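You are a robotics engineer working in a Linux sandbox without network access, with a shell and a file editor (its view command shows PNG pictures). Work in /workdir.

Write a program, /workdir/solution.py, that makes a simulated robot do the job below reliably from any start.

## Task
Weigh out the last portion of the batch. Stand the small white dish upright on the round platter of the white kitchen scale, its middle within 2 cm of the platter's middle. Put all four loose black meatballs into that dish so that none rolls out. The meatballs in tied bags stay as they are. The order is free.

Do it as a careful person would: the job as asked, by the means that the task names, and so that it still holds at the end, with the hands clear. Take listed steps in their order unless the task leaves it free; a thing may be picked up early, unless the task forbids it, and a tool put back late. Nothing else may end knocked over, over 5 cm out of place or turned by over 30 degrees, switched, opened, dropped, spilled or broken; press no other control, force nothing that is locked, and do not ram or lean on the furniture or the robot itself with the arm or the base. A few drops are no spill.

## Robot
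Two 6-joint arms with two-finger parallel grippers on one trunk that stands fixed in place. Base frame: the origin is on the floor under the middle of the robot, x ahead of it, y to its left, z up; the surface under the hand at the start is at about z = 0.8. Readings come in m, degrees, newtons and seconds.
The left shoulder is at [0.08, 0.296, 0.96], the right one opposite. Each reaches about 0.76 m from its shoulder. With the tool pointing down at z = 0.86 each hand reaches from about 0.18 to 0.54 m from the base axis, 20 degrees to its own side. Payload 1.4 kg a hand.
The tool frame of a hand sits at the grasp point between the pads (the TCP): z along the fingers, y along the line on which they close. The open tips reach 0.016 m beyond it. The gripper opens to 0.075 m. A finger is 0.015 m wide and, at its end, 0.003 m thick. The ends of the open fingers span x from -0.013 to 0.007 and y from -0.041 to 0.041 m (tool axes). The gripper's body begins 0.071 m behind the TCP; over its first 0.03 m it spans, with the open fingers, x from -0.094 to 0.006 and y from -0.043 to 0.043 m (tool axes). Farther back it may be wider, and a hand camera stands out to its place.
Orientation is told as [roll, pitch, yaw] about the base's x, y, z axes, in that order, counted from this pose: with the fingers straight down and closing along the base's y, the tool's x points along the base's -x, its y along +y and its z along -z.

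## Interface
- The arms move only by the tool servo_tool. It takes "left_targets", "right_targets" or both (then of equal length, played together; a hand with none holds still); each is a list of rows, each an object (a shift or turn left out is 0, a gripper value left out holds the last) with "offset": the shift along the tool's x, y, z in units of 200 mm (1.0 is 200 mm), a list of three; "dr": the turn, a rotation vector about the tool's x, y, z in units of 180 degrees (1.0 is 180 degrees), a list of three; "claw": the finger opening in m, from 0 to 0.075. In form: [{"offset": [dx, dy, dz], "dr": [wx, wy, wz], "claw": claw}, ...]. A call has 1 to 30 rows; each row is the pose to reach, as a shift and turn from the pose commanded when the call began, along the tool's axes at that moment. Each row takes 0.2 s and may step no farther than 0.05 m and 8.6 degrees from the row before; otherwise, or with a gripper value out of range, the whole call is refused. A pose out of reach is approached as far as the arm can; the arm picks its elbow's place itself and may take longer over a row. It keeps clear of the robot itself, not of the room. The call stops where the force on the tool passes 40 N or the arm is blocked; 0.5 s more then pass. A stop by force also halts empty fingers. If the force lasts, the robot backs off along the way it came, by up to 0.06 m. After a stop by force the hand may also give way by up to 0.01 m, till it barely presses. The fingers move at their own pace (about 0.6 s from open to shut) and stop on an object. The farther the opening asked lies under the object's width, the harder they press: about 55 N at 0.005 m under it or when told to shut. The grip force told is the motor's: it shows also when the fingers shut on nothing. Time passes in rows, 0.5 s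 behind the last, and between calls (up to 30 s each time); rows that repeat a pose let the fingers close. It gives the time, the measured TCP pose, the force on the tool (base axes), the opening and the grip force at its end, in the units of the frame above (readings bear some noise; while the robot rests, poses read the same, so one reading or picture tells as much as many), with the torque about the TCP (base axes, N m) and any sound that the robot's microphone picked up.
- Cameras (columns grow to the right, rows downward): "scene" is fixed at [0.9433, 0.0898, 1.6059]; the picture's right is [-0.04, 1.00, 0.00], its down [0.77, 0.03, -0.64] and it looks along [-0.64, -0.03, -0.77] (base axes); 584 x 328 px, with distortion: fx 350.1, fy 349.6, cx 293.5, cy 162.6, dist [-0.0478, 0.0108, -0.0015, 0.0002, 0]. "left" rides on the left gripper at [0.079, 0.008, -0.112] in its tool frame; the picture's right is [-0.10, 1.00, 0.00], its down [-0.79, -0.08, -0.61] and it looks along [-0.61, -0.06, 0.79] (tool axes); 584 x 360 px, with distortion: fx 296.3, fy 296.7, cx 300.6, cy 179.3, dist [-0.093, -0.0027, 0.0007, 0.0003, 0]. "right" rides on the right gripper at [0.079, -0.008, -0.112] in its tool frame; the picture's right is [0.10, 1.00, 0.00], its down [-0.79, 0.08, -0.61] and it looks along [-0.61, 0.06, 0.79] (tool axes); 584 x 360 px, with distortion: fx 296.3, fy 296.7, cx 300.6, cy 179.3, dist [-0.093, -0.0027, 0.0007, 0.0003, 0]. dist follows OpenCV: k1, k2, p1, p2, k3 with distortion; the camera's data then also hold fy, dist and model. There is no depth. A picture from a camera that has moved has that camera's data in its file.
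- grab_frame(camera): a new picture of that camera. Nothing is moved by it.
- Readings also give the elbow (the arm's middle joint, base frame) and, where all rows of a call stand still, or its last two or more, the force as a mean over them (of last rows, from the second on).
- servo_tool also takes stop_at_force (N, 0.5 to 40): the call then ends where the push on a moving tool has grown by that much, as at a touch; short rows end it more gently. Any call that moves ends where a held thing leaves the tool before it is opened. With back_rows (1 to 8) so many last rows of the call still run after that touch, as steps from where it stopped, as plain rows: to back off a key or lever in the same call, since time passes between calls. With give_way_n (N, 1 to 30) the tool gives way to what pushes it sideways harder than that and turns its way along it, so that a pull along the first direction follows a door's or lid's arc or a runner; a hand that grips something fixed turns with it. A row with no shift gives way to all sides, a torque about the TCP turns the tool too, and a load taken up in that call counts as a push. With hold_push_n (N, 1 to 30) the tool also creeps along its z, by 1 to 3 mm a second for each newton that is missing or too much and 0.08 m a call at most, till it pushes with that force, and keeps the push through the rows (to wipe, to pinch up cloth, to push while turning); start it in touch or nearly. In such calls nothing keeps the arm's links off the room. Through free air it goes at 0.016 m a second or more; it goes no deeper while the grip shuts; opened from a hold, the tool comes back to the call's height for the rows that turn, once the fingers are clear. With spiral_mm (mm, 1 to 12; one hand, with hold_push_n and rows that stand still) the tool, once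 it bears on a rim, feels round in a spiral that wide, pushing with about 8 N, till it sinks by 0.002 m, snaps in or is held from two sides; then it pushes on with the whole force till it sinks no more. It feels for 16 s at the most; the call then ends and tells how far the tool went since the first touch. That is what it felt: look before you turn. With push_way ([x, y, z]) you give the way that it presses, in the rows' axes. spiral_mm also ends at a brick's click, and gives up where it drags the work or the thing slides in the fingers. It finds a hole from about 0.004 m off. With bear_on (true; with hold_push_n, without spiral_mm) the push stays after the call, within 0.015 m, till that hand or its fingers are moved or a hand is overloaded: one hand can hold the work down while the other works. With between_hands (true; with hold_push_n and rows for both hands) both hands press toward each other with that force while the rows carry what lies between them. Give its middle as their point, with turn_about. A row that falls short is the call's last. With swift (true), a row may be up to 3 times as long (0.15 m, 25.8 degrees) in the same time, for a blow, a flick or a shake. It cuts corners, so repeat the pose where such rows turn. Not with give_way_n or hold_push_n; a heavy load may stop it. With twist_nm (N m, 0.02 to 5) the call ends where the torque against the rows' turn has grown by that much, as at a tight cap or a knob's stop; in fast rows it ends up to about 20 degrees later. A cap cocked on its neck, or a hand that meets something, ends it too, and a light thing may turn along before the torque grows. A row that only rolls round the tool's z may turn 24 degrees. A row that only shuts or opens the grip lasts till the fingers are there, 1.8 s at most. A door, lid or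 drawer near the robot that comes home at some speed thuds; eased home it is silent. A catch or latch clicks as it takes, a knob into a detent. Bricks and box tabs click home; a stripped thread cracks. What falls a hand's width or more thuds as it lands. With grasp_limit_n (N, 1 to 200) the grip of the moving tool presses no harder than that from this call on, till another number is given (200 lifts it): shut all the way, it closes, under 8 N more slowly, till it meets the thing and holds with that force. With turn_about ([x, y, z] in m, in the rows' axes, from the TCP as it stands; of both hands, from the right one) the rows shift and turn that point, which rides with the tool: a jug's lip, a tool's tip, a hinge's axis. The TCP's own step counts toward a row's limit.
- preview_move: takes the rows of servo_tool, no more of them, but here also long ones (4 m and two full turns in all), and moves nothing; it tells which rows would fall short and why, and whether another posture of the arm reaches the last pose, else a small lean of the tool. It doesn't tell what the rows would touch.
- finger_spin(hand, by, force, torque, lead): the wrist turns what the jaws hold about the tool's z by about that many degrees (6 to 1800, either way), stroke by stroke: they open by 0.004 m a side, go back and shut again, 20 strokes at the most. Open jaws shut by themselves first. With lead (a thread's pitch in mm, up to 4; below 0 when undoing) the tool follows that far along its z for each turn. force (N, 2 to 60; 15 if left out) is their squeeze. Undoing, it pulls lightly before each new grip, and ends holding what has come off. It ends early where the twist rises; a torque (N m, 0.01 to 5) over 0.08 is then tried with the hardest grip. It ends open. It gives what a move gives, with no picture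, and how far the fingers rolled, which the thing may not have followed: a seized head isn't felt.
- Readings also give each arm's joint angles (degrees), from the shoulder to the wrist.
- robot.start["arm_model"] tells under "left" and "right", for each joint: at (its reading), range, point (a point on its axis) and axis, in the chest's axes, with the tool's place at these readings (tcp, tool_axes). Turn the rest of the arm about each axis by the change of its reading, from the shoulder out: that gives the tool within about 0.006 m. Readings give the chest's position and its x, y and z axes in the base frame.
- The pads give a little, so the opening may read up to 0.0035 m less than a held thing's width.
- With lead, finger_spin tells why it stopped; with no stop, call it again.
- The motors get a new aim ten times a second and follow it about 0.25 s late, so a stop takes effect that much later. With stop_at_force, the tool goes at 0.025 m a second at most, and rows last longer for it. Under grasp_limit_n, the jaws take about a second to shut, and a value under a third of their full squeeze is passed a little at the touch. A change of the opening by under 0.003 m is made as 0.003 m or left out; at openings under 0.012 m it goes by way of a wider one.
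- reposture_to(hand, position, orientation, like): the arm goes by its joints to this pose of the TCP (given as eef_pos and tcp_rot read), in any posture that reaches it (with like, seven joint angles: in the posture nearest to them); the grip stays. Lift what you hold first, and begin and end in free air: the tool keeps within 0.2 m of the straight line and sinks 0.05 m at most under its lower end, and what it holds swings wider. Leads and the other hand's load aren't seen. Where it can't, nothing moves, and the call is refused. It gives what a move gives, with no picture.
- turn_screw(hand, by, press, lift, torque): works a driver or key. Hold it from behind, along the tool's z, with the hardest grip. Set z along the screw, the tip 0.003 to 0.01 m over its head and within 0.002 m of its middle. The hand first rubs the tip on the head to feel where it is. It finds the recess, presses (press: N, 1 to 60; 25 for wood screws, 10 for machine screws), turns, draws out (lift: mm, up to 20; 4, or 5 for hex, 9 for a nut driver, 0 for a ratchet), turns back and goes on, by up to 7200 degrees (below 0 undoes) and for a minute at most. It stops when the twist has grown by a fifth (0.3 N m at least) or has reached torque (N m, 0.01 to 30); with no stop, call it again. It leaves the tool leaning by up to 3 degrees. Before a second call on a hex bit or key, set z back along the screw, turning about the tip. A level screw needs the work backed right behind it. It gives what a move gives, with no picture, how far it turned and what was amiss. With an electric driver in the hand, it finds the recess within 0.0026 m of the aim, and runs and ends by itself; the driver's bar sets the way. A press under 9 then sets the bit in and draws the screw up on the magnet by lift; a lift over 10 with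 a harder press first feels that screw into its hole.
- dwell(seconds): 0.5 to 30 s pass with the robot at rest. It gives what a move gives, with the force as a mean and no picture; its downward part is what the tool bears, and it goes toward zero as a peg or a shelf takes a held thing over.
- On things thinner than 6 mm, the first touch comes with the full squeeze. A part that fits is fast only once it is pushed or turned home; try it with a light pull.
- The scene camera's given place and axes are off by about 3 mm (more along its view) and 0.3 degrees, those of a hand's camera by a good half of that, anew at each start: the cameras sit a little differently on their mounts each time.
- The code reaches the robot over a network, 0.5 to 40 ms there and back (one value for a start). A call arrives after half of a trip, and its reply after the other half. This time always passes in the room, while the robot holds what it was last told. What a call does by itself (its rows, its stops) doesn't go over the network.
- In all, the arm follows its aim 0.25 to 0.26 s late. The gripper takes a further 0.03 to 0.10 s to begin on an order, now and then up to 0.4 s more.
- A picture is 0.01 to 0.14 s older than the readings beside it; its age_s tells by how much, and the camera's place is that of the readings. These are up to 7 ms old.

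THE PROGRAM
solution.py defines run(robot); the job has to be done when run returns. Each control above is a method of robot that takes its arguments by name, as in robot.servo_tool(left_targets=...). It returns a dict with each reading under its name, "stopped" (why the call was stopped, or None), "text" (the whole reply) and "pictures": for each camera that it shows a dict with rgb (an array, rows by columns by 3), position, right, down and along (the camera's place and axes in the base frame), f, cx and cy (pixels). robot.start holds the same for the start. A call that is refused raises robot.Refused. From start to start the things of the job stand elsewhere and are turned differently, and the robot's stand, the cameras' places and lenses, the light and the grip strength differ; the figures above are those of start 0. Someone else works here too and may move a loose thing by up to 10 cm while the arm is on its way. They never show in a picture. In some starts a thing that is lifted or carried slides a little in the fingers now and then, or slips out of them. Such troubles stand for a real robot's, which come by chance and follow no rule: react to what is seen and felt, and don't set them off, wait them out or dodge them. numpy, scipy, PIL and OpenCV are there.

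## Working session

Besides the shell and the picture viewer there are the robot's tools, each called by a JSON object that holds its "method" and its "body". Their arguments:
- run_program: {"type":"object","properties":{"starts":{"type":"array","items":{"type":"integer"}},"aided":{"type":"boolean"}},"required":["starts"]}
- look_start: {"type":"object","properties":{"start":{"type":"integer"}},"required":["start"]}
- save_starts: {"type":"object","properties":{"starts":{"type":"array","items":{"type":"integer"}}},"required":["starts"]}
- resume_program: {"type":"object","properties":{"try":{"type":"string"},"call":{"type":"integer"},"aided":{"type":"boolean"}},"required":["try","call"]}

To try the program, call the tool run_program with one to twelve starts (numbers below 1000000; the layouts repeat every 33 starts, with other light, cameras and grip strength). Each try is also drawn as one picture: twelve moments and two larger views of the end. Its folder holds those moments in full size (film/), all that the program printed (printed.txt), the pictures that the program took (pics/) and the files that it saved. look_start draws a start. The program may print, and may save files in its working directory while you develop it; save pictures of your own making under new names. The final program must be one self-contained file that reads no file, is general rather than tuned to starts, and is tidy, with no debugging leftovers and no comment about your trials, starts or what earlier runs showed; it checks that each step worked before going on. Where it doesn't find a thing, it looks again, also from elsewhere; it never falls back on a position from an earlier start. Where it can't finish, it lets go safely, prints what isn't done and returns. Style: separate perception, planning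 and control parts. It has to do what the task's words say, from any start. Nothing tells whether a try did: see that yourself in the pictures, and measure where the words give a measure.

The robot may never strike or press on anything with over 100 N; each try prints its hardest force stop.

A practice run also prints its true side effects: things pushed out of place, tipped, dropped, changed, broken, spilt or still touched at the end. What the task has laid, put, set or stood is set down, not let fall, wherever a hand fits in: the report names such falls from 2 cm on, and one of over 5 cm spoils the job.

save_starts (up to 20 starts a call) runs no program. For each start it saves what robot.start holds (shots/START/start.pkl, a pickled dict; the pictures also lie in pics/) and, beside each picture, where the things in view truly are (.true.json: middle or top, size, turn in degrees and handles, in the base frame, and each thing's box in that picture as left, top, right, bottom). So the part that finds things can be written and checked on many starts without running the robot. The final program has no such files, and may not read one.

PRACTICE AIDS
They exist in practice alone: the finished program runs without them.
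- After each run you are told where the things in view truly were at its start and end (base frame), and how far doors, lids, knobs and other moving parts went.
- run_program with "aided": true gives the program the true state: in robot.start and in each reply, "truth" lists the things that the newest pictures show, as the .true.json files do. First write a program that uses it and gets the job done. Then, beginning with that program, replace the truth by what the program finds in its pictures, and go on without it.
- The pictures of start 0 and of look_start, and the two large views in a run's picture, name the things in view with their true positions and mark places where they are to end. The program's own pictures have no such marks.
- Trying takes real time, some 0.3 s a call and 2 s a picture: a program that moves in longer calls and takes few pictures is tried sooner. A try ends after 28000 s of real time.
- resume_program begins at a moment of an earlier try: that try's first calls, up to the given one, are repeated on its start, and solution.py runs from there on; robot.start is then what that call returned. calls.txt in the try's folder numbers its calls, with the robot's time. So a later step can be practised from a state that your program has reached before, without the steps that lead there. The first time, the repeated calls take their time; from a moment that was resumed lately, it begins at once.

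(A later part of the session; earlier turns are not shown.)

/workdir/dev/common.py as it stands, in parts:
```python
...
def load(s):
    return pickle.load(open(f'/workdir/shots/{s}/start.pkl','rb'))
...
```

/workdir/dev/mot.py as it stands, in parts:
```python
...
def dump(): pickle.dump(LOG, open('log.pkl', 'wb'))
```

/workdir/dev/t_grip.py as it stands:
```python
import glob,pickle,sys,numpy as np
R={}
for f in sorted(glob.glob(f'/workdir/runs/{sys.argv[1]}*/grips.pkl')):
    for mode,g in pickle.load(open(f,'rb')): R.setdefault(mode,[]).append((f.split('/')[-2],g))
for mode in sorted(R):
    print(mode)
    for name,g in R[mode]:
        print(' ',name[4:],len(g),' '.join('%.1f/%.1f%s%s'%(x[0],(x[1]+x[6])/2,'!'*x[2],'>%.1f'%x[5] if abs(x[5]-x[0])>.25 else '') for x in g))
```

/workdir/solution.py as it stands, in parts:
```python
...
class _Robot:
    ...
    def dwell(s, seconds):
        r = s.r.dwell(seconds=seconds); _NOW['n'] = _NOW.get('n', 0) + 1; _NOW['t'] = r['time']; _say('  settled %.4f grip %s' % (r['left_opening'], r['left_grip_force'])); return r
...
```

```bash
cd /workdir/dev; python3 t_grip.py 042 | cut -c1-420; tail -32 ../runs/042_start5/solution.py; for r in 034_start5 035_start5 036_start5 037_start5 038_start5 039_start5 040_start5; do echo "--- $r"; tail -12 ../runs/$r/solution.py | cut -c1-220; echo ">>>"; head -12 ../runs/$r/printed.txt | cut -c1-260; done
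```

```text
('shut', 1)
  start1 25 25.6/3.2 26.5/6.7>25.2 27.4/0.7 26.6/1.6 27.9/0.7 27.2/1.3 25.4/5.4>24.8 27.2/1.3 24.8/5.1 25.4/3.6 25.7/5.7>25.0 26.5/1.4 27.5/1.1 26.8/1.8 27.2/1.6 26.3/6.9>24.8 27.2/1.2 27.2/6.7>24.8 27.2/1.6 27.4/1.1 25.7/5.3>25.0 27.4/1.0 25.4/4.2>25.0 26.5/1.8 25.4/4.5>25.0
  start14 25 23.8/5.2>21.6 22.8/2.0 24.0/1.2 23.3/1.2 24.2/0.7>23.5 20.6/5.8 22.6/1.7 22.8/1.3 21.8/3.5 23.8/1.2 22.8/1.1 23.0/1.1 24.2/2.6>20.2 23.5/1.4 22.8/1.2 22.8/1.1 23.0/1.1 24.2/2.8>20.2 22.6/1.8 23.5/0.9 22.8/0.9 24.0/3.0>20.2 24.2/2.9>19.7 24.0/7.9>15.8 17.0/2.2
  start5 25 27.4/1.5 27.6/1.4 27.8/0.8 27.2/1.6 28.4/0.6 28.6/0.4 28.7/0.6 28.8/2.2>25.4 28.6/0.6 26.2/2.7 26.0/3.2 25.4/3.3 27.8/1.1 27.0/2.0 28.2/0.6 25.6/7.7>24.0 27.2/0.9 25.0/3.2 26.2/1.6 25.7/2.2 26.2/1.4 24.8/2.7 27.4/1.5>27.1 26.4/1.4 26.6/0.8
  start6 25 23.0/1.0 23.4/1.1 21.5/4.7>21.1 22.6/9.7>19.9 23.8/3.0>19.9 21.8/1.9 23.0/1.2 22.2/1.6 21.5/3.8>21.1 23.0/0.8 23.0/0.8 22.2/1.1 22.6/1.2 23.8/3.1>19.1 22.6/1.1>22.2 22.6/1.3 21.8/1.6 21.8/6.8>20.7 21.8/1.4 21.5/6.3>20.7 22.6/1.2 19.1/4.9>19.5 21.8/1.9 23.0/1.2 20.7/7.7>19.9
('shut', 2)
  start1 25 21.8/3.9 20.5/5.8 20.5/5.2 20.3/4.8 20.5/4.8 22.9/1.6 20.7/4.8 22.1/2.2 21.8/2.5 23.0/1.5 22.3/1.7 22.7/1.8 22.1/2.3 21.1/7.8>20.3 22.7/1.6 22.1/2.5 20.3/5.7 22.0/2.7 20.9/4.5 20.7/5.1 22.9/1.8 21.6/2.7 22.9/1.7 20.7/7.3>20.2 21.8/2.8
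  start14 10 24.7/3.1 24.7/6.6>23.5 24.2/3.2 24.0/3.3 23.8/4.0>23.5 25.9/1.4 23.8/3.6 21.6/12.1>14.9 17.3/1.6 17.5/1.2
  start5 25 21.6/3.9 23.2/2.0 21.8/5.4>21.5 23.2/2.4 22.4/7.8>21.4 21.5/4.8 23.8/1.6 21.0/5.7 22.7/2.6 23.2/2.2 23.5/1.4 21.7/4.5 21.6/4.8 23.2/2.0 21.4/5.1 21.7/5.4>21.4 23.8/1.4 23.2/1.8 23.5/1.9 22.3/6.0>21.6 23.2/1.4 21.4/5.2 21.6/5.6 21.7/4.9 23.2/2.2
  start6 25 28.1/2.0>24.6 26.9/1.5 27.3/1.5 26.1/3.8>25.7 25.0/4.6>24.6 25.4/3.4 26.1/6.8>25.4 27.3/7.1>25.0 26.5/4.8>25.7 26.9/1.5 26.5/4.7>25.7 26.1/5.0>25.4 27.7/1.3 25.4/3.2 27.7/1.2 25.7/4.5>25.4 27.3/1.4 25.4/3.5 27.3/1.1 26.1/2.5 25.7/6.3>25.0 25.7/6.4>24.6 24.6/4.0 25.7/4.0>25.4 26.9/1.6
('shut', 3)
  start1 25 22.5/2.8 22.9/1.9 21.2/5.7>20.9 20.9/7.5>20.3 21.4/4.9 19.6/4.5 20.5/7.6>19.8 21.4/2.9 21.8/2.2 21.4/2.8 20.5/7.3>19.8 20.2/5.3 21.1/9.8>19.4 21.4/2.5 21.8/1.9 21.4/2.4 21.2/3.0 21.8/2.1 21.4/2.8 21.2/3.1 20.2/8.0>19.6 21.2/2.8 20.9/9.6>19.6 20.2/6.5 21.6/2.3
  start14 10 19.7/8.8>18.7 19.9/5.2 21.1/2.2 20.6/5.0>20.2 18.5/7.3 20.4/6.7>19.4 21.1/1.8 18.5/6.5>15.8 17.8/2.8>17.5 18.0/1.9
  start5 13 22.6/2.5 22.9/7.6>20.8 21.5/6.0>21.0 22.0/6.1>21.2 21.4/4.2 22.8/2.0 21.6/6.5>21.0 21.4/5.6>21.1 21.8/8.8>20.5 21.0/5.3 19.3/9.9>17.6 19.1/2.2 18.8/2.5
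  start6 25 20.7/7.1>19.9 20.3/5.8 21.8/2.2 20.3/6.0>19.9 19.9/7.7>19.5 18.7/6.4 20.3/2.6>20.7 20.3/7.2>19.5 20.3/6.7>19.5 18.7/6.2 20.3/5.7>19.9 19.1/5.8 17.9/7.7 20.7/1.9 18.3/8.2>17.9 19.9/2.9 20.7/2.2 19.1/6.2>18.7 17.5/7.7>17.9 17.9/6.5 19.9/2.5 17.9/6.5 18.7/6.7>18.3 19.1/10.4>17.9 17.9/6.2
('staged', 2, 1.0)
  start1 25 24.5/2.0>24.1 25.4/0.7 25.6/0.7 23.0/2.4! 24.5/1.1 24.7/1.0 25.0/1.1 24.5/1.4 23.9/2.5 22.0/3.8!>22.5 24.8/0.8 24.1/1.1 25.2/0.9 26.3/0.5 24.5/1.1 23.9/1.8 23.4/2.2 23.8/2.1 24.1/1.4 23.6/2.5 23.9/1.9 24.3/1.1 23.8/2.0 24.1/1.6 25.4/0.8
  start14 8 23.8/1.4 23.0/1.1>23.3 23.5/1.4 24.7/0.7! 23.3/1.4 21.4/1.7!>23.3 18.7/1.2 19.0/1.1
  start5 10 23.9/1.5 24.2/1.1 23.2/2.3 23.6/1.6 23.9/1.2 23.5/1.8 20.2/2.0 21.4/1.1 19.4/2.4!>20.8 21.1/1.3
        return r['left_opening'] * 1e3, r['left_grip_force'], bool(r['stopped']), r['time']
    first, widths = 29.0, []
    for k in range(25):
        t0 = go(33 + 3 * rnd.random(), grasp_limit_n=200)[3]; n = 1
        if mode[0] == 'shut': o, f, s, t = go(0, grasp_limit_n=mode[1])
        else:
            w = first + rnd.random()
            for n in range(1, 12):
                o, f, s, t = go(w, grasp_limit_n=mode[1])
                if f > 0.8: break
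                w = o - mode[2]; t0 = go(o + 6)[3]
            first = o + 3.5
        r = robot.dwell(seconds=1.0); out.append((o, f, s, t - t0, n, r['left_opening'] * 1e3, r['left_grip_force']))
        widths.append(o + 1.45 * max(f, 0.3) ** 0.65)
        if len(widths) > 2 and max(widths[-2:]) < np.median(widths[:3]) - 2.5: break
    self.arm.start_afresh(); self.arm.set_fingers(0.036)
    return out
def _test(self):
    self.park_other_arm(); self.survey(); res = []
    balls = list(self.loose); k0 = int(abs(self.estimate['dish'][1]) * 1000)
    for i, b in enumerate(balls):
        try:
            self.loose = [x for x in balls if x is not b]
            self.estimate.place('ball', standing(*b))
            self.reach_for('ball', lambda: self.planner().take_ball(self.estimate['ball'][:3]))
            mode = MODES[(i + k0) % len(MODES)]
            res.append((mode, _grips(self, mode)))
            self.rise(0.06); self.survey()
        except Setback as e: print(e); self.attempt(self.withdraw)
    _pk.dump(res, open('grips.pkl', 'wb'))
Job.run = _test
MODES = [('shut', 1), ('shut', 2), ('shut', 3), ('staged', 2, 1.0)]
--- 034_start5
    for force in FORCES:
        out = []
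        for k in range(6):
            t0 = robot.servo_tool(left_targets=[{'claw': 0.044 - 0.006 * (k % 2)}] * 2)['time']
            r = robot.servo_tool(left_targets=[{'claw': 0.0}] * 2, grasp_limit_n=force)
            s = '%.1fs %.1f/%.1f' % (r['time'] - t0, r['left_opening'] * 1e3, r['left_grip_force'])
            for j in range(2):
                r = robot.dwell(seconds=1.0); s += ' %.1f/%.1f' % (r['left_opening'] * 1e3, r['left_grip_force'])
            out.append(s)
        print(force, ' | '.join(out))
    robot.servo_tool(left_targets=[{'claw': 0.044}] * 2)
FORCES = (1, 2, 3)
>>>
1 2.2s 24.7/1.4 24.7/1.2 24.7/0.9 | 2.1s 22.4/2.6 22.4/3.4 22.4/3.6 | 2.3s 23.8/1.5 23.8/1.3 23.8/1.9 | 2.2s 20.6/5.8 18.4/4.8 18.7/5.4 | 2.3s 20.2/2.8 20.2/1.9 20.2/2.1 | 2.0s 19.1/4.4 19.1/4.0 19.1/3.8
2 2.4s 19.8/2.1 19.8/2.7 19.8/3.0 | 1.9s 19.0/4.8 19.0/4.2 19.0/4.8 | 2.3s 20.4/2.2 20.4/2.6 20.4/2.3 | 2.2s 20.2/2.1 20.2/2.1 20.2/2.5 | 2.4s 19.8/2.7 19.8/2.7 19.8/3.0 | 2.1s 19.0/4.6 19.0/4.3 19.0/4.2
3 2.5s 19.7/3.3 19.7/2.7 19.7/2.7 | 1.9s 19.6/3.6 19.7/2.9 19.7/3.1 | 2.4s 19.6/3.1 19.6/3.5 19.6/3.1 | 1.9s 19.6/2.7 19.6/3.5 19.6/3.5 | 2.5s 19.6/3.3 19.6/3.3 19.6/2.7 | 1.9s 19.6/3.5 19.6/3.0 19.6/3.1
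--- 035_start5
    return '%g>%.1f/%.1f,%.1f/%.1f%s' % (c, r['left_opening'] * 1e3, r['left_grip_force'], r2['left_opening'] * 1e3, r2['left_grip_force'], extra or '')
def ball(robot):
    T = robot.grab_frame(camera='left')['truth']
    b = min([t for t in T if t['name'] == 'black meatball'], key=lambda t: abs(t['centre'][1] - 0.22))
    print({k: v for k, v in b.items() if k not in ('box', 'name')})
def run(robot):
    ball(robot)
    for c in (26, 25, 24, 23, 22, 21.5, 21, 24, 20.5, 24, 20, 24, 19, 24, 18, 24):
        go(robot, 32)
        print(go(robot, c, grasp_limit_n=200))
    go(robot, 32)
    ball(robot)
>>>
{'centre': [0.596, 0.22, 0.814], 'size': [0.029, 0.026, 0.026], 'yaw': -14.0, 'tilt': 0, 'foot_top_z': [0.801, 0.828]}
26>25.6/0.3,25.6/0.4
25>24.8/0.6,24.8/0.4
24>24.1/1.2,24.0/0.8['stopped in row 2 (left hand): the held thing left the tool; the commanded pose is now the measured one']
23>22.3/3.0,22.3/3.4['stopped in row 2 (left hand): the held thing left the tool; the commanded pose is now the measured one']
22>21.7/4.2,21.7/4.4['stopped in row 2 (left hand): the held thing left the tool; the commanded pose is now the measured one']
21.5>21.0/6.0,21.0/5.6['stopped in row 2 (left hand): the held thing left the tool; the commanded pose is now the measured one']
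21>21.2/0.1,21.2/0.0['stopped in row 2 (left hand): the held thing left the tool; the commanded pose is now the measured one']
24>24.2/0.0,24.2/0.0
20.5>20.2/0.0,20.2/0.1
24>24.2/0.0,24.2/0.1
20>20.2/0.0,20.2/0.0
--- 036_start5
    return r['left_opening'] * 1e3, r['left_grip_force'], r['time']
def run(robot):
    for limit in (200, 2):
        for wide in (3.2, 6):
            out = []
            for c in np.linspace(28, 19, 25):
                a = go(robot, c + wide, grasp_limit_n=limit); b = go(robot, c, grasp_limit_n=limit)
                out.append((a[0] - c - wide, b[0] - c, b[1], b[2] - a[2]))
            out = np.array(out); print(limit, wide); print(out.T[:3], out[:, 3].mean())
        go(robot, 34); print('1 mm steps', np.array([go(robot, c)[0] for c in range(33, 16, -1)]))
        go(robot, 34); print('2 mm steps', np.array([go(robot, c)[0] for c in range(32, 14, -2)]))
        go(robot, 34); print('3 mm steps', np.array([go(robot, c)[0] for c in range(31, 14, -3)]))
>>>
200 3.2
[[ 0.2 -0.3  0.   0.4 -0.2  0.2  0.5  0.   0.4 -0.3  0.   0.4 -0.2  0.2  0.5 -0.2  0.2 -0.3  0.   0.4 -0.2  0.2  0.5  0.   0.4]
 [-0.5 -0.1  0.2 -0.4  0.   0.4 -0.4  0.  -0.5 -0.1  0.2 -0.4  0.   0.4 -0.2  0.2 -0.5 -0.1  0.2 -0.4  0.   0.4 -0.3  0.  -0.5]
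 [ 0.   0.1  0.   0.1  0.   0.1  0.1  0.1  0.   0.1  0.   0.1  0.   0.   0.1  0.1  0.   0.1  0.   0.1  0.1  0.1  0.2  0.1  0.1]] 1.0919999999999996
200 6
[[-0.5 -0.1  0.2 -0.4  0.   0.4 -0.4  0.  -0.5 -0.1  0.2 -0.4  0.   0.4 -0.1  0.2 -0.5 -0.1  0.2 -0.4  0.   0.4 -0.4  0.  -0.5]
 [-0.5 -0.1  0.2 -0.4  0.   0.4 -0.4  0.  -0.5 -0.1  0.2 -0.4  0.   0.4 -0.2  0.2 -0.5 -0.1  0.2 -0.4  0.   0.4 -0.3  0.  -0.5]
 [ 0.   0.   0.1  0.1  0.1  0.   0.   0.1  0.   0.1  0.1  0.1  0.1  0.   0.   0.1  0.   0.1  0.1  0.1  0.   0.1  0.1  0.1  0. ]] 0.8640000000000014
1 mm steps [33.5 33.5 30.5 30.5 30.5 27.5 27.5 27.5 24.5 24.5 24.5 21.5 21.5 21.5 18.5 18.5 18.5]
2 mm steps [33.5 30.5 27.5 27.5 24.5 21.5 21.5 18.5 15.5]
3 mm steps [30.5 27.5 24.5 21.5 18.5 15.5]
2 3.2
--- 037_start5
    go(robot, 36, grasp_limit_n=200)
    for variant in ('two', 'two', 'single', 'single', 'three', 'three', 'direct', 'direct'):
        out = []; go(robot, 36)
        for c in range(29, 15, -3 if variant == 'direct' else -1):
            if variant == 'two': r, s = go(robot, c + 3, c)
            if variant == 'three': r, s = go(robot, c + 3, c, c)
            if variant == 'direct': r, s = go(robot, c)
            if variant == 'single': a = go(robot, c + 3)[1]; r, s = go(robot, c); s = ('(!)' if '!' in a else '') + s
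            out.append('%d>%s' % (c, s))
            if r['left_grip_force'] > (2.5 if variant != 'direct' else 1): break
        print(variant, ' '.join(out), r['left_eef_pos'])
    go(robot, 40)
>>>
[0.5896, 0.2234, 0.8206]
two 29>28.6/0.1 28>27.5/0.0 27>26.5/0.1 26>26.5/0.1 25>26.5/0.1 24>23.8/2.0!2  23>23.2/2.5!2  22>21.6/4.3!2  [0.5922, 0.2225, 0.8218]
two 29>28.8/0.1 28>27.8/0.1 27>26.6/0.0 26>25.7/0.6 25>24.8/0.3 24>24.1/1.4 23>23.4/1.4 22>21.4/5.0 [0.5922, 0.2227, 0.8218]
single 29>29.4/0.0 28>29.4/0.0 27>26.4/0.0 26>26.4/0.0 25>26.4/0.1 24>23.8/1.4!1  23>23.2/1.9!1  22>22.3/0.4!1  21>22.3/0.1 20>19.4/0.1 19>17.6/2.7 [0.5923, 0.2229, 0.8219]
single 29>28.6/0.1 28>27.6/0.0 27>26.6/0.1 26>25.6/0.1 25>24.6/0.1 24>23.6/0.1 23>22.6/0.0 22>21.6/0.0 21>20.6/0.1 20>19.7/0.5 19>19.0/0.7!1  18>18.2/1.7 17>15.6/9.0 [0.5923, 0.2229, 0.8219]
three 29>28.6/0.0 28>27.6/0.1 27>27.4/0.0 26>27.4/0.1 25>24.4/0.1 24>23.9/0.1 23>22.9/0.1 22>21.8/0.1 21>20.9/0.2 20>20.0/0.5 19>19.1/0.7 18>17.9/0.1 17>16.9/0.2 16>16.1/1.1 [0.5924, 0.2231, 0.822]
three 29>29.2/0.0 28>28.1/0.0 27>26.9/0.2 26>26.4/0.1 25>26.4/0.0 24>23.4/0.1 23>23.4/0.0 22>23.4/0.0 21>20.4/0.2 20>20.4/0.0 19>20.4/0.1 18>17.4/0.1 17>17.3/0.0 16>17.3/0.1 [0.5924, 0.2231, 0.822]
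direct 29>29.3/0.0 26>26.3/0.1 23>23.3/0.1 20>20.3/0.0 17>17.3/0.1 [0.5925, 0.2231, 0.822]
direct 29>29.3/0.0 26>26.3/0.0 23>23.3/0.0 20>20.3/0.0 17>17.3/0.1 [0.5925, 0.2231, 0.822]
--- 038_start5
    return r, '%.1f/%.1f%s' % (r['left_opening'] * 1e3, r['left_grip_force'], '!' + r['stopped'][15:17] if r['stopped'] else '')
def run(robot):
    go(robot, 36, grasp_limit_n=200)
    for k in range(24):
        out = []; go(robot, 36 + 0.37 * k % 3)
        for c in np.arange(27, 15, -1.0):
            if k % 2: r, s = go(robot, c + 5, c)
            else: go(robot, c + 5); r, s = go(robot, c)
            out.append(s)
            if r['left_grip_force'] > 0.9: break
        print(' '.join(out), '|', ' '.join('%.1f' % robot.dwell(seconds=0.5)['left_grip_force'] for i in range(3)))
    go(robot, 40)
>>>
26.5/0.0 25.6/0.9 24.8/1.1 | 1.1 0.6 0.4
26.8/0.1 25.8/0.4 24.7/1.1 | 0.5 1.0 0.5
26.6/0.0 25.8/0.7 25.0/0.7 24.2/1.2!1  | 1.4 0.9 1.5
27.2/0.1 26.2/0.0 25.0/0.1 23.9/0.1 22.9/0.4 21.8/0.9 21.2/0.8 20.2/0.0 19.3/0.2 18.2/0.2 17.5/0.8 15.4/4.5!2  | 4.2 4.9 4.1
27.4/0.1 26.4/0.1 25.4/0.1 24.4/0.1 23.4/0.0 22.4/0.0 21.4/0.1 20.4/0.0 19.4/0.1 18.4/0.2 15.7/4.1 | 3.8 3.7 3.2
26.6/0.1 25.7/0.1 24.7/0.1 23.8/0.1 22.6/0.1 21.6/0.2 20.6/0.0 19.6/0.1 19.3/0.2 18.2/0.3 17.2/0.8 16.3/1.9 | 2.3 2.3 2.9
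27.4/0.0 26.4/0.0 25.4/0.1 24.4/0.1 23.4/0.0 22.4/0.2 21.4/0.1 20.4/0.1 19.4/0.1 18.4/0.8 15.7/3.1 | 3.5 3.5 3.5
26.6/0.0 25.7/0.1 24.7/0.1 23.8/0.1 23.4/0.0 22.1/0.0 20.9/0.0 19.9/0.1 19.0/0.1 17.9/0.9 17.2/0.9 14.8/6.3 | 6.2 6.7 5.9
26.8/0.0 25.8/0.1 24.8/0.1 23.8/0.1 22.8/0.0 21.8/0.0 20.8/0.1 19.8/0.2 18.8/0.0 17.9/0.2 17.2/1.5 | 0.9 2.0 1.2
27.1/0.2 26.2/0.2 24.8/0.1 23.8/0.2 22.8/0.1 21.8/0.0 21.0/0.0 20.0/0.0 19.0/0.0 18.0/0.3 15.6/3.8 | 3.3 3.7 4.0
26.6/0.1 25.6/0.1 24.6/0.0 23.6/0.0 22.6/0.1 21.6/0.1 20.6/0.0 19.6/0.1 18.6/0.1 17.8/0.4 17.0/1.3!1  | 1.4 1.3 0.9
27.0/0.0 25.7/0.1 24.7/0.1 23.8/0.0 22.7/0.1 21.7/0.0 20.6/0.0 19.7/0.0 18.7/0.2 17.8/1.5 | 0.6 0.6 1.1
--- 039_start5
        for mode in 'AB':
            go(robot, 33 + 0.37 * k % 3)
            if mode == 'A':
                out = []
                for c in (27, 24, 21, 18, 15):
                    r, s = go(robot, c + 0.25 * k % 3 - 1, grasp_limit_n=2); out.append(s)
                    if r['left_grip_force'] > 0.9: break
                LOG.append('staged2 ' + ' '.join(out) + rest(robot))
            else:
                LOG.append('shut1   ' + go(robot, 0, grasp_limit_n=1)[1] + rest(robot))
    go(robot, 40)
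    open('log.txt', 'w').write('\n'.join(LOG) + '\n')
>>>
--- 040_start5
    for i in range(n):
        r = robot.grab_frame(camera='right'); out.append('%.2f:%.1f/%.1f' % (r['time'], r['left_opening'] * 1e3, r['left_grip_force'])); time.sleep(pause)
    LOG.append(' '.join(out))
def run(robot):
    r = robot.preview_move(left_targets=[{'claw': 0.05}]); LOG.append(str(list(r)) + r['text'][:300])
    for limit, start in ((1, 0.05), (2, 0.046), (5, 0.048)):
        robot.servo_tool(left_targets=[{'claw': start}] * 2, grasp_limit_n=200)
        r = robot.servo_tool(left_targets=[{'claw': 0.0, 'offset': [0, 0, -0.0005]}], grasp_limit_n=limit)
        LOG.append('limit %g: %.2f %.1f' % (limit, r['time'], r['left_opening'] * 1e3))
        poll(robot, 40)
    robot.servo_tool(left_targets=[{'claw': 0.04}] * 2)
    open('log.txt', 'w').write('\n'.join(LOG) + '\n')
>>>
Traceback (most recent call last):
  File "solution.py", line 14, in run
    poll(robot, 40)
    ~~~~^^^^^^^^^^^
  File "solution.py", line 6, in poll
    r = robot.grab_frame(camera='right'); out.append('%.2f:%.1f/%.1f' % (r['time'], r['left_opening'] * 1e3, r['left_grip_force'])); time.sleep(pause)
                                                                         ~^^^^^^^^
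KeyError: 'time'
```

```bash
cd /workdir/runs; grep -n -B4 -A10 "settled 0.0178" 045_start17/dbg.txt | cut -c1-170; grep -n -B4 -A8 "settled 0.0184" 045_start23/dbg.txt | cut -c1-170; for s in 15 16 17 18 19 20 21 22 23 24; do grep -E -B1 -A1 "claw 0.000 -> 0.0[12]" 045_start$s/dbg.txt | awk '/LANDED/{t=$1} /claw/{printf "%.1fs %.1f/%s", $1-t, $5*1000, $7} /settled/{printf ">%.1f/%s | ", $3*1000, $5}'; echo; done
```

```text
142- 145.2   move left [537.7 232.5 832.7] miss [1.5 1.2 1.1] F [-3.2, 0.7, 1.8] open 0.0434 sag [ 0.1 -0.3  0.3 -0.1 -0.1 -0.1]
143- 146.4   move left [539.1 229.7 825.1] miss [ 1.7 -0.5  2.3] F [-2.4, 0.6, 1.8] open 0.0434 sag [ 0.  -0.2  0.6 -0.1 -0.1  0.1]
144- 146.4   LANDED [ 1.6 -0.5  2.4] ang 0.7 F [-2.4, 0.6, 1.8]
145- 148.3   claw 0.000 -> 0.0245 grip 0.9
146: 149.5   settled 0.0178 grip 18.1
147- 151.7   move left [535.5 228.9 877.1] miss [-2.5 -0.3  1.3] F [-8.1, 0.6, -2.2] open 0.0174 sag [-0.1  0.4 -1.2  0.4 -0.  -0. ]
148- 151.7 == serve_ball call 97
149- 151.7   spot [ 7.5 18.6 26.9] held [-1.7  0.   7.4]
150- 151.7   plan serve_ball at [466.8 -86.1 838.8] off [ 7.3 23.4 32.8] tilt 27 lean 12 open 25 room 4.4 q [ 39.  57.  47.  59.  74. -63.]
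151- 156.9   move left [473.  -38.6 918.5] miss [-1.2  0.8 -3.6] F [2.3, -1.2, -0.3] open 0.0174 sag [ 0.   0.1 -1.   0.4  0.1  0. ]
152- 156.9 LOOK #26 left arm [ 0.2  0.8 -1.2] 0.4deg d[-1.9, -0.4, 0.1] d0.95 s0.79 
153- 159.1   move left [475.4 -49.3 890.2] miss [1.  0.8 1.3] F [0.8, 0.1, 2.0] open 0.0174 sag [ 0.1  0.1 -0.4  0.   0.1  0.2]
154- 159.1 LOOK #27 left arm [ 0.7 -0.3  1.2] 0.3deg d[-0.1, 0.0, 0.0] d0.90 s0.82 
155- 160.4   move left [474.3 -54.7 875.8] miss [-0.1 -1.5  1. ] F [-0.5, 0.7, 2.4] open 0.0174 sag [ 0.  -0.2  0.2 -0.2  0.2  0.1]
156- 161.6   move left [475.  -56.2 866.8] miss [ 0.1 -0.6  0.7] F [0.2, 0.3, 2.5] open 0.0174 sag [-0.  -0.3  0.6 -0.5  0.1 -0.1]
55-  50.8   move left [580.9 227.9 831.3] miss [-0.7  0.2  1.2] F [-0.9, -0.5, 0.6] open 0.0448 sag [-0.1 -0.1 -0.1 -0.1 -0.1 -0.1]
56-  52.0   move left [583.  227.6 822.1] miss [-1.4 -0.2  0.5] F [-6.6, 0.5, 0.1] open 0.0448 sag [-0.1  0.2 -0.6  0.  -0.  -0.1]
57-  52.0   LANDED [-1.4 -0.2  0.5] ang 0.3 F [-6.6, 0.5, 0.1]
58-  54.1   claw 0.000 -> 0.0244 grip 12.0
59:  55.4   settled 0.0184 grip 10.3
60-  57.3   move left [584.6 229.5 870.9] miss [-1.8  1.  -4.8] F [6.3, -1.5, 1.4] open 0.0182 sag [ 0.1 -0.4 -0.4  0.1  0.1  0.1]
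61-  57.3 == serve_ball call 40
62-  57.3   spot [18.4 -7.6 27. ] held [-0.5 -0.   7.5]
63-  57.3   plan serve_ball at [470.4 -83.1 837.9] off [14.7 -5.7 33.3] tilt 30 lean 0 open 26 room 4.6 q [44. 62. 39. 53. 99. 11.]
64-  63.1   move left [472.5 -74.5 922.4] miss [-0.3  0.5 -2.5] F [0.3, -0.1, -1.8] open 0.0180 sag [-0.  -0.5  0.4 -0.4 -0.2 -0.1]
65-  63.1 LOOK #10 left arm [-0.   1.9 -3.5] 0.4deg d[0.9, -0.8, 0.1] d0.90 
66-  65.3   move left [482.7 -81.5 893.6] miss [-1.   1.5 -0.9] F [-5.9, 4.5, -0.2] open 0.0180 sag [ 0.   0.1 -0.6 -0.1 -0.2 -0.2]
67-  65.3 LOOK #11 left arm [-1.6 -1.  -0.2] 0.1deg d[0.3, -0.0, 0.1] d0.94 
2.2s 23.4/1.8>23.4/1.2 | 2.0s 24.4/0.9>24.4/0.7 | 1.3s 28.7/0.8>28.7/0.9 | 2.0s 21.8/10.9>19.5/4.0 | 
1.7s 28.1/0.8>28.1/1.0 | 2.1s 23.4/1.3>23.4/1.2 | 1.9s 24.8/1.2>24.8/1.2 | 1.7s 23.8/0.7>23.8/1.1 | 
2.7s 23.8/1.2>23.9/0.9 | 1.7s 26.4/1.1>26.4/1.5 | 1.9s 24.5/0.9>17.8/18.1 | 2.2s 21.7/3.2>21.6/3.3 | 
1.9s 23.0/10.5>21.6/3.9 | 2.1s 23.3/1.6>23.3/2.6 | 1.8s 23.2/11.9>20.8/5.2 | 
1.3s 27.3/10.1>25.7/3.0 | 2.1s 22.3/2.1>22.6/2.0 | 2.0s 21.7/3.7>21.7/3.4 | 1.5s 24.2/1.1>24.2/0.1 | 
2.1s 23.9/0.5>23.9/1.0 | 1.9s 23.2/2.2>23.2/2.2 | 1.0s 26.3/3.0>26.2/2.8 | 1.5s 23.1/1.1>23.1/1.1 | 
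2.1s 23.4/1.2>23.4/2.0 | 1.8s 23.4/6.4>22.5/3.0 | 1.5s 27.3/2.2>27.0/1.3 | 1.9s 23.1/1.8>23.1/1.4 | 
1.9s 24.2/0.7>24.2/0.6 | 2.2s 23.8/0.7>23.8/0.4 | 1.8s 27.7/0.7>27.7/1.0 | 2.0s 22.2/7.1>21.5/3.8 | 
2.1s 24.4/12.0>18.4/10.3 | 1.9s 23.8/0.9>24.0/1.3 | 1.7s 27.6/0.3>27.6/0.8 | 2.0s 22.8/1.6>22.8/1.0 | 1.8s 23.8/1.1>23.8/1.0 | 
2.4s 20.7/5.5>20.7/4.6 | 1.9s 23.3/1.4>23.3/1.6 | 1.7s 27.8/0.8>27.8/0.6 | 2.0s 23.3/1.8>23.3/1.2 | 
```

```bash
cd /workdir; tail -n +13 runs/036_start5/printed.txt | cut -c1-200; head -30 runs/039_start5/log.txt | cut -c1-200; cat > dev/g2.py <<'P'
import numpy as np, pickle
def run(robot):
    rnd, D, sign = np.random.default_rng(0), [], [1]
    def go(c, wait=False, **k):
        row = {'claw': c / 1e3}
        if not wait:
            sign[0] *= -1; row['offset'] = [0, 0, 0.02 * sign[0]]
        r = robot.servo_tool(left_targets=[row], **k)
        return r['left_opening'] * 1e3, r['left_grip_force'], bool(r['stopped']), r['time']
    for rep in range(14):
        for mode in ((1, 2.0), (1, 3.0), (200, 2.0), (9, 2.0)):
            o = go(66 + 3 * rnd.random(), True, grasp_limit_n=mode[0])[0]
            for k in range(15):
                a = go(o - mode[1])
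                b = a
                if abs(a[0] - (o - 3)) > 0.6 or k == 14:
                    r = robot.dwell(seconds=1.0); b = r['left_opening'] * 1e3, r['left_grip_force']
                D.append((mode, o, a, b)); o = b[0]
                if o < 18: break
    pickle.dump(D, open('d.pkl', 'wb'))
P
cp dev/g2.py solution.py
```

```text
[[ 0.2 -0.3  0.   0.4  0.8  0.2  0.5  0.   0.4 -0.3  0.   0.4  0.8  0.2 -0.6 -0.2  0.2  0.6  0.   0.4 -0.2  0.2 -0.4  0.   0.4]
 [-0.5 -1.1  0.2  0.6  0.   0.4 -0.4 -0.9 -0.5 -1.1 -0.8  0.6  0.  -0.5 -1.2 -0.9  0.6  1.  -0.8 -0.4  0.  -0.7 -1.2 -0.9 -0.5]
 [ 0.1  0.1  0.   0.1  0.2  0.1  0.1  0.   0.1  0.1  0.   0.1  0.   0.   0.1  0.1  0.   0.   0.   0.   0.1  0.   0.   0.   0.1]] 1.0920000000000039
2 6
[[-0.5 -0.   0.4 -0.3  0.1 -0.5 -0.1  0.2 -0.3  0.1  0.5  0.   0.4 -0.2  0.1 -0.6 -0.2  0.2 -0.4  0.   0.4 -0.2  0.1 -0.4  0. ]
 [-0.4 -0.   0.3 -0.3 -0.9 -0.5 -0.1  0.3 -0.3 -0.8  0.8  0.   0.4 -1.3  0.1 -1.5 -1.1 -0.7 -1.3 -1.  -0.6 -1.1 -0.8 -1.5 -1.1]
 [ 0.1  0.1  0.   0.1  0.1  0.1  0.   0.1  0.   0.   0.1  0.   0.1  0.1  0.1  0.1  0.   0.1  0.1  0.1  0.   0.1  0.1  0.1  0.2]] 0.855999999999998
1 mm steps [32.9 32.9 29.9 29.9 28.9 27.8 26.9 23.9 23.8 23.8 23.8 19.7 19.7 19.7 19.7 16.7 16.7]
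2 mm steps [29.8 28.1 28.1 24.1 24.1 19.9 19.9 15.8 15.8]
3 mm steps [29.9 25.9 22.9 23.  17.  17. ]
free 1.7s 30.5/0.1 1.0s 49.4/0.1 0.9s 29.5/0.0
staged2 0.9s 25.6/0.2 0.8s 22.3/3.5!1  (22.3/3.0)
shut1   1.3s 24.5/0.9 (24.5/0.7)
staged2 1.0s 26.5/0.0 0.8s 23.0/2.8!1  (23.0/2.4)
shut1   1.3s 23.4/2.0 (23.4/2.2)
staged2 1.0s 26.4/0.1 1.2s 21.8/4.2 (21.8/4.7)
shut1   1.8s 20.8/6.0 (20.6/4.6)
staged2 0.9s 25.0/0.0 1.4s 23.6/0.6 1.1s 20.8/0.2!1  1.2s 18.0/1.0 (18.0/1.0)
shut1   2.0s 16.6/2.6 (16.6/2.8)
staged2 0.9s 27.6/0.1 1.2s 24.6/0.1 0.8s 21.6/0.1 0.7s 16.6/3.3 (16.4/2.3)
shut1   1.8s 16.9/2.0 (16.9/2.4)
staged2 0.9s 27.8/0.1 1.3s 23.9/0.1 0.7s 19.9/0.0 1.2s 18.1/0.1 1.2s 14.6/2.7 (14.6/2.7)
shut1   1.9s 15.8/0.3 (15.8/1.2)
staged2 0.9s 25.8/0.1 1.2s 24.8/0.0 1.2s 20.8/0.0 0.8s 16.8/0.1 1.2s 15.1/6.9 (14.3/3.4)
shut1   2.0s 13.8/7.2 (13.2/5.5)
staged2 0.9s 26.4/0.1 0.8s 22.4/0.1 0.7s 22.4/0.1 0.7s 19.4/0.1 1.2s 15.6/1.0 (15.6/1.0)
shut1   2.1s 14.2/2.5 (14.2/3.0)
staged2 1.2s 26.2/0.1 1.2s 25.2/0.1 0.7s 21.2/0.1 1.3s 18.2/0.0 1.2s 14.6/2.4 (14.6/2.5)
shut1   2.1s 14.2/2.8 (14.2/3.4)
staged2 0.7s 26.2/0.0 1.2s 25.2/0.1 0.8s 22.2/0.0 0.7s 18.2/0.1 1.2s 14.6/2.5 (14.6/2.1)
shut1   2.1s 14.9/2.0 (14.9/1.6)
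staged2 1.0s 26.9/0.1 1.2s 25.9/0.1 0.7s 21.8/0.0 1.3s 17.9/0.0 1.2s 15.0/3.1 (14.8/1.5)
shut1   1.9s 15.1/1.1 (15.1/1.6)
staged2 0.7s 27.1/0.0 1.2s 26.2/0.1 1.3s 23.2/0.1 1.2s 20.2/0.1 1.2s 16.1/0.1 (16.1/0.0)
shut1   1.9s 15.4/0.8 (15.4/1.1)
```

{"method": "run_program", "body": {"starts": [17,23], "aided": true}}

```text
start 17: the program ran to its end; ended at 1369 s after 1169 calls; force stops 0; side effects: none; picture: runs/046_start17/film.png
truly, at the start (base frame, m): dip dish middle [0.39, 0.253, 0.815], turned -49.0 degrees; scale platter middle [0.465, -0.08, 0.834], turned -90.0 degrees; black meatball middle [0.546, 0.17, 0.814], turned -14.0 degrees; black meatball middle [0.575, 0.115, 0.814], turned -173.0 degrees; black meatball middle [0.539, 0.229, 0.814], turned 145.0 degrees; black meatball middle [0.588, 0.226, 0.815], turned -56.0 degrees; light key middle [0.349, -0.136, 0.828], slid to -0.0 (shut 0.0, open 0.001); tare key middle [0.349, -0.114, 0.828], slid to -0.0 (shut 0.0, open 0.001); power key middle [0.349, -0.092, 0.828], slid to -0.0 (shut 0.0, open 0.001); kitchen scale middle [0.43, -0.08, 0.816], turned -90.0 degrees; tied meatball bag middle [0.662, -0.267, 0.839], turned -90.0 degrees; zip bag of flour middle [0.543, -0.53, 0.828], turned -76.0 degrees; zip bag of flour middle [0.551, -0.536, 0.82], turned -83.0 degrees; zip bag of flour middle [0.559, -0.542, 0.812], turned -93.0 degrees; pack of plastic bags middle [0.669, -0.413, 0.811], turned -92.0 degrees; zip bag of flour middle [0.567, -0.546, 0.804], turned -86.0 degrees
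truly, at the end (base frame, m): dip dish middle [0.39, 0.253, 0.815], turned -49.0 degrees; scale platter middle [0.465, -0.08, 0.834], turned -90.0 degrees; black meatball middle [0.546, 0.17, 0.814], turned -14.0 degrees; black meatball middle [0.575, 0.115, 0.814], turned -173.0 degrees; black meatball middle [0.539, 0.229, 0.814], turned 145.0 degrees; black meatball middle [0.588, 0.226, 0.815], turned -56.0 degrees; light key middle [0.349, -0.136, 0.828], slid to -0.0 (shut 0.0, open 0.001); tare key middle [0.349, -0.114, 0.828], slid to -0.0 (shut 0.0, open 0.001); power key middle [0.349, -0.092, 0.828], slid to -0.0 (shut 0.0, open 0.001); kitchen scale middle [0.43, -0.08, 0.816], turned -90.0 degrees; tied meatball bag middle [0.662, -0.267, 0.839], turned -90.0 degrees; zip bag of flour middle [0.543, -0.53, 0.828], turned -76.0 degrees; zip bag of flour middle [0.551, -0.536, 0.82], turned -83.0 degrees; zip bag of flour middle [0.559, -0.542, 0.812], turned -93.0 degrees; pack of plastic bags middle [0.669, -0.413, 0.811], turned -92.0 degrees; zip bag of flour middle [0.567, -0.546, 0.804], turned -86.0 degrees
truly, parts that move: light key slides from 0 (shut) to 1 (open) mm: -0 at the start, -0 to -0 on the way, -0 at the end; tare key slides from 0 (shut) to 1 (open) mm: -0 at the start, -0 to -0 on the way, -0 at the end; power key slides from 0 (shut) to 1 (open) mm: -0 at the start, -0 to -0 on the way, -0 at the end

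start 23: the program ran to its end; ended at 1408 s after 1189 calls; force stops 0; side effects: none; picture: runs/046_start23/film.png
truly, at the start (base frame, m): dip dish middle [0.334, 0.161, 0.815], turned 60.0 degrees; scale platter middle [0.465, -0.08, 0.834], turned -90.0 degrees; black meatball middle [0.546, 0.17, 0.814], turned -14.0 degrees; black meatball middle [0.575, 0.115, 0.814], turned -173.0 degrees; black meatball middle [0.539, 0.229, 0.814], turned 145.0 degrees; black meatball middle [0.588, 0.226, 0.815], turned -56.0 degrees; light key middle [0.349, -0.136, 0.828], slid to -0.0 (shut 0.0, open 0.001); tare key middle [0.349, -0.114, 0.828], slid to -0.0 (shut 0.0, open 0.001); power key middle [0.349, -0.092, 0.828], slid to -0.0 (shut 0.0, open 0.001); kitchen scale middle [0.43, -0.08, 0.816], turned -90.0 degrees; tied meatball bag middle [0.662, -0.267, 0.839], turned -90.0 degrees; zip bag of flour middle [0.543, -0.53, 0.828], turned -76.0 degrees; zip bag of flour middle [0.551, -0.536, 0.82], turned -83.0 degrees; zip bag of flour middle [0.559, -0.542, 0.812], turned -93.0 degrees; pack of plastic bags middle [0.669, -0.413, 0.811], turned -92.0 degrees; zip bag of flour middle [0.567, -0.546, 0.804], turned -86.0 degrees
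truly, at the end (base frame, m): dip dish middle [0.334, 0.161, 0.815], turned 60.0 degrees; scale platter middle [0.465, -0.08, 0.834], turned -90.0 degrees; black meatball middle [0.546, 0.17, 0.814], turned -14.0 degrees; black meatball middle [0.575, 0.115, 0.814], turned -173.0 degrees; black meatball middle [0.539, 0.229, 0.814], turned 145.0 degrees; black meatball middle [0.588, 0.226, 0.815], turned -56.0 degrees; light key middle [0.349, -0.136, 0.828], slid to -0.0 (shut 0.0, open 0.001); tare key middle [0.349, -0.114, 0.828], slid to -0.0 (shut 0.0, open 0.001); power key middle [0.349, -0.092, 0.828], slid to -0.0 (shut 0.0, open 0.001); kitchen scale middle [0.43, -0.08, 0.816], turned -90.0 degrees; tied meatball bag middle [0.662, -0.267, 0.839], turned -90.0 degrees; zip bag of flour middle [0.543, -0.53, 0.828], turned -76.0 degrees; zip bag of flour middle [0.551, -0.536, 0.82], turned -83.0 degrees; zip bag of flour middle [0.559, -0.542, 0.812], turned -93.0 degrees; pack of plastic bags middle [0.669, -0.413, 0.811], turned -92.0 degrees; zip bag of flour middle [0.567, -0.546, 0.804], turned -86.0 degrees
truly, parts that move: light key slides from 0 (shut) to 1 (open) mm: -0 at the start, -0 to -0 on the way, -0 at the end; tare key slides from 0 (shut) to 1 (open) mm: -0 at the start, -0 to -0 on the way, -0 at the end; power key slides from 0 (shut) to 1 (open) mm: -0 at the start, -0 to -0 on the way, -0 at the end
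```

```bash
cd /workdir; cat > dev/t_g2.py <<'P'
import pickle,glob,sys,numpy as np,collections
for f in sorted(glob.glob(f'/workdir/runs/{sys.argv[1]}*/d.pkl')):
    D=pickle.load(open(f,'rb')); print(f)
    for mode in sorted({d[0] for d in D}):
        X=[d for d in D if d[0]==mode]
        c=collections.Counter((round(d[2][0]-d[1]),round(d[3][0]-d[1]),'!'*d[2][2]) for d in X)
        print(' ',mode,len(X),sorted(c.items(),key=lambda x:-x[1]))
P
python3 dev/t_g2.py 046
```

```text
/workdir/runs/046_start17/d.pkl
  (1, 2.0) 210 [((-3, -3, ''), 111), ((-4, -4, ''), 35), ((-4, -1, ''), 29), ((-1, -4, ''), 15), ((-1, -1, ''), 8), ((-2, -4, ''), 4), ((-4, -2, ''), 3), ((-4, -3, ''), 2), ((-2, -2, ''), 2), ((-1, -2, ''), 1)]
  (1, 3.0) 191 [((-4, -4, ''), 156), ((-3, -3, ''), 35)]
  (9, 2.0) 210 [((-3, -3, ''), 210)]
  (200, 2.0) 210 [((-3, -3, ''), 210)]
/workdir/runs/046_start23/d.pkl
  (1, 2.0) 208 [((-4, -4, ''), 84), ((-3, -3, ''), 71), ((-4, -1, ''), 35), ((-1, -4, ''), 9), ((-2, -4, ''), 2), ((-2, -2, ''), 2), ((-1, -1, ''), 2), ((-4, -2, ''), 1), ((-1, -3, ''), 1), ((-2, -1, ''), 1)]
  (1, 3.0) 191 [((-4, -4, ''), 144), ((-3, -3, ''), 47)]
  (9, 2.0) 210 [((-3, -3, ''), 210)]
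  (200, 2.0) 210 [((-3, -3, ''), 210)]
```

```bash
cd /workdir; cat > dev/g3.py <<'P'
import numpy as np, pickle
def run(robot):
    rnd = np.random.default_rng(0)
    def go(c, **k):
        t = robot.last if hasattr(robot, 'last') else 0
        r = robot.servo_tool(left_targets=[{'claw': c / 1e3}], **k)
        return r['left_opening'] * 1e3, r['left_grip_force'], bool(r['stopped']), r['time']
    for rep in range(16):
        aim, _, _, t = go(33 + rep % 3, grasp_limit_n=8); out = '%.1f:' % aim
        for k in range(8):
            o, f, s, t1 = go(aim - 2); aim -= 3
            out += ' %.1f%+.1f/%.1f%s(%.1f)' % (aim, o - aim, f, '!' * s, t1 - t); t = t1
            if f >= 1.5: break
        r = robot.dwell(seconds=2.0)
        print(out, '| %+.1f/%.1f' % (r['left_opening'] * 1e3 - aim, r['left_grip_force']))
    go(40)
P
cp dev/g3.py solution.py
```

```text
(no output)
```

{"method": "resume_program", "body": {"try": "033_start5", "call": 59, "aided": true}}

```text
start 5: the program ran to its end; ended at 290 s after 153 calls; force stops 0; side effects: meatball broken; picture: runs/047_start5/film.png
truly, at the start (base frame, m): dip dish middle [0.467, 0.264, 0.815], turned -18.0 degrees; scale platter middle [0.515, -0.03, 0.834], turned -90.0 degrees; black meatball middle [0.596, 0.22, 0.814], turned -14.0 degrees; black meatball middle [0.625, 0.165, 0.814], turned -173.0 degrees; black meatball middle [0.589, 0.279, 0.814], turned 145.0 degrees; black meatball middle [0.638, 0.276, 0.815], turned -56.0 degrees; light key middle [0.399, -0.086, 0.828], slid to -0.0 (shut 0.0, open 0.001); tare key middle [0.399, -0.064, 0.828], slid to -0.0 (shut 0.0, open 0.001); power key middle [0.399, -0.042, 0.828], slid to -0.0 (shut 0.0, open 0.001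); zip bag of flour middle [0.593, -0.48, 0.828], turned -76.0 degrees; zip bag of flour middle [0.601, -0.486, 0.82], turned -83.0 degrees; zip bag of flour middle [0.609, -0.492, 0.812], turned -93.0 degrees; kitchen scale middle [0.48, -0.03, 0.816], turned -90.0 degrees; zip bag of flour middle [0.617, -0.496, 0.804], turned -86.0 degrees; tied meatball bag middle [0.712, -0.217, 0.839], turned -90.0 degrees; pack of plastic bags middle [0.719, -0.363, 0.811], turned -92.0 degrees
truly, at the end (base frame, m): dip dish middle [0.515, -0.034, 0.853], turned -127.0 degrees; scale platter middle [0.515, -0.03, 0.834], turned -90.0 degrees; black meatball middle [0.598, 0.22, 0.814], turned -10.0 degrees; black meatball middle [0.529, -0.045, 0.86], turned -138.0 degrees; black meatball middle [0.637, 0.276, 0.814], turned -56.0 degrees; steel tray middle [0.709, 0.23, 0.824], turned -93.0 degrees; kitchen scale middle [0.48, -0.03, 0.816], turned -90.0 degrees; power key middle [0.399, -0.042, 0.828], slid to -0.0 (shut 0.0, open 0.001); open plastic bag middle [0.753, -0.08, 0.833]; tare key middle [0.399, -0.064, 0.828], slid to -0.0 (shut 0.0, open 0.001); vermicelli pack middle [0.944, 0.248, 0.828], turned -87.0 degrees; soy sauce bottle middle [0.924, 0.108, 0.881], turned -65.0 degrees; light key middle [0.399, -0.086, 0.828], slid to -0.0 (shut 0.0, open 0.001); vermicelli pack middle [0.939, 0.345, 0.83], turned -91.0 degrees; zip bag of flour middle [0.593, -0.48, 0.828], turned -76.0 degrees; soy sauce cap middle [0.924, 0.108, 0.96], turned -65.0 degrees
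truly, parts that move: light key slides from 0 (shut) to 1 (open) mm: -0 at the start, -0 to -0 on the way, -0 at the end; tare key slides from 0 (shut) to 1 (open) mm: -0 at the start, -0 to -0 on the way, -0 at the end; power key slides from 0 (shut) to 1 (open) mm: -0 at the start, -0 to -0 on the way, -0 at the end
33.5: 30.5+0.0/0.0(1.3) 27.5+0.0/0.0(1.2) 24.5+0.2/1.0(1.3) 21.5+1.7/2.4(5.5) | +1.7/1.8
34.2: 31.2-0.0/0.1(1.3) 28.2-0.0/0.1(1.2) 25.2+0.1/1.4(1.2) 22.2+1.4/1.4(5.5) 19.2+0.8/0.0!(1.7) 16.2+0.4/2.4(0.7) | +0.4/3.1
34.6: 31.6-0.2/0.1(1.3) 28.6+0.0/0.1(0.7) 25.6-0.2/0.1(1.2) 22.6-0.0/0.1(0.8) 19.6-0.2/0.0(1.2) 16.6+0.4/2.3(1.2) | +0.4/2.1
33.0: 30.0+0.0/0.1(0.7) 27.0+0.0/0.1(1.2) 24.0+0.0/0.1(1.3) 21.0+0.0/0.0(0.7) 18.0+0.1/0.5(0.7) 15.0+1.3/0.1(1.4) 12.0+0.4/0.5(1.3) 9.0-0.7/51.1!(1.1) | -0.8/50.9
34.2: 31.2-0.0/0.0(1.2) 28.2-0.0/0.0(1.2) 25.2-0.0/0.0(1.3) 22.2-0.0/0.1(1.2) 19.2-0.0/0.0(1.2) 16.2-0.0/0.0(1.3) 13.2-0.0/0.0(0.7) 10.2+0.4/4.5!(1.3) | +1.1/2.3
35.3: 32.3+0.0/0.0(1.2) 29.3+0.0/0.0(1.2) 26.3+0.0/0.1(1.3) 23.3+0.0/0.0(0.7) 20.3+0.0/0.1(1.2) 17.3+0.0/0.1(1.3) 14.3+0.0/0.1(1.2) 11.3+0.3/1.4(1.2) | +0.3/1.5
32.6: 29.6+0.0/0.0(0.7) 26.6+0.0/0.1(1.2) 23.6+0.0/0.1(1.3) 20.6+0.0/0.0(1.2) 17.6+0.0/0.0(1.2) 14.6+0.0/0.1(0.8) 11.6+0.3/1.3(0.7) 8.6+0.0/30.5!(0.8) | +1.8/5.3
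34.4: 31.4+0.0/0.0(0.7) 28.4+0.0/0.0(1.2) 25.4+0.0/0.2(1.3) 22.4+0.0/0.1(1.2) 19.4+0.0/0.1(1.3) 16.4+0.0/0.0(1.2) 13.4+0.0/0.1(0.7) 10.4-0.3/6.3(1.2) | +1.1/2.1
34.6: 31.6+0.0/0.0(0.7) 28.6+0.0/0.1(1.2) 25.6+0.0/0.0(0.8) 22.6-0.0/0.1(1.2) 19.6-0.0/0.0(1.2) 16.6+0.0/0.1(1.3) 13.6-0.0/0.1(1.2) 10.6+0.4/2.7(1.2) | +0.4/2.9
33.1: 30.1+0.0/0.2(1.2) 27.1+0.0/0.0(1.2) 24.1+0.0/0.1(1.3) 21.1+0.0/0.0(1.2) 18.1+0.0/0.1(1.3) 15.1+0.0/0.1(1.2) 12.1+0.3/0.8(0.7) 9.1+1.6/4.2!(1.0) | +1.6/4.7
33.7: 30.7+0.0/0.1(1.2) 27.7-0.0/0.1(1.3) 24.7-0.0/0.0(1.2) 21.7-0.0/0.0(1.2) 18.7+0.0/0.1(1.3) 15.7-0.0/0.0(0.7) 12.7-0.0/0.6(1.2) 9.7+1.1/1.9!(0.8) | +1.3/3.1
35.0: 32.0+0.0/0.0(0.7) 29.0+0.0/0.0(1.2) 26.0+0.0/0.1(1.3) 23.0+0.0/0.0(0.7) 20.0+0.0/0.0(1.2) 17.0+0.0/0.1(1.3) 14.0+0.0/0.0(0.7) 11.0+0.5/2.4(0.7) | +0.4/1.7
33.4: 30.4+0.0/0.0(1.2) 27.4+0.0/0.0(0.7) 24.4+0.0/0.1(1.2) 21.4+0.0/0.2(0.8) 18.4+0.0/0.0(1.2) 15.4+0.0/0.1(1.2) 12.4+0.1/0.4(1.3) 9.4+1.2/3.0!(0.7) | +1.3/4.2
33.7: 30.7+0.0/0.2(0.7) 27.7-0.0/0.1(0.7) 24.7-0.0/0.0(1.2) 21.7-0.0/0.1(1.3) 18.7+0.0/0.1(0.7) 15.7-0.0/0.1(1.2) 12.7+0.1/0.4(0.8) 9.7+1.0/2.3!(0.7) | +1.2/2.9
34.9: 31.9+0.0/0.1(1.2) 28.9+0.0/0.1(1.2) 25.9+0.0/0.1(1.3) 22.9+0.0/0.0(0.7) 19.9+0.0/0.0(0.7) 16.9+0.0/0.1(1.2) 13.9+0.0/0.0(1.3) 10.9+0.5/2.8(1.2) | +0.5/2.1
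33.4: 30.4+0.0/0.0(0.7) 27.4+0.0/0.0(0.7) 24.4+0.0/0.1(1.2) 21.4+0.0/0.1(1.3) 18.4+0.0/0.2(0.7) 15.4+0.0/0.1(0.7) 12.4+0.1/0.6(1.2) 9.4+1.6/2.8(5.6) | +1.6/2.7
```

```bash
cd /workdir; cat > dev/g3.py <<'P'
import numpy as np, pickle
def run(robot):
    def rd(r): return r['left_opening'] * 1e3, r['left_grip_force'], bool(r['stopped']), r['time']
    def go(c, **k): return rd(robot.servo_tool(left_targets=[{'claw': c / 1e3}], **k))
    def nip(c):
        return rd(robot.servo_tool(left_targets=[{'claw': c / 1e3}] + [{'claw': (c + 1.2) / 1e3}] * 2,
                                   right_targets=[{'offset': [0, 0, z]} for z in (-0.025, -0.05, 0)]))
    for rep in range(5):
        out = ''
        for a in (27, 25, 24, 23, 22, 21) + (20,) * (rep > 2):
            p, _, _, t = go(31 + rep % 3, grasp_limit_n=8); aim = p - round(p - a)
            o, f, s, t1 = nip(aim); r = rd(robot.dwell(seconds=1.0))
            out += ' %.1f%+.1f/%.1f%s(%.1f)%+.1f/%.1f' % (aim, o - aim, f, '!' * s, t1 - t, r[0] - aim, r[1])
            if f > 5: break
        print(out)
    go(40)
P
cp dev/g3.py solution.py
```

```text
(no output)
```

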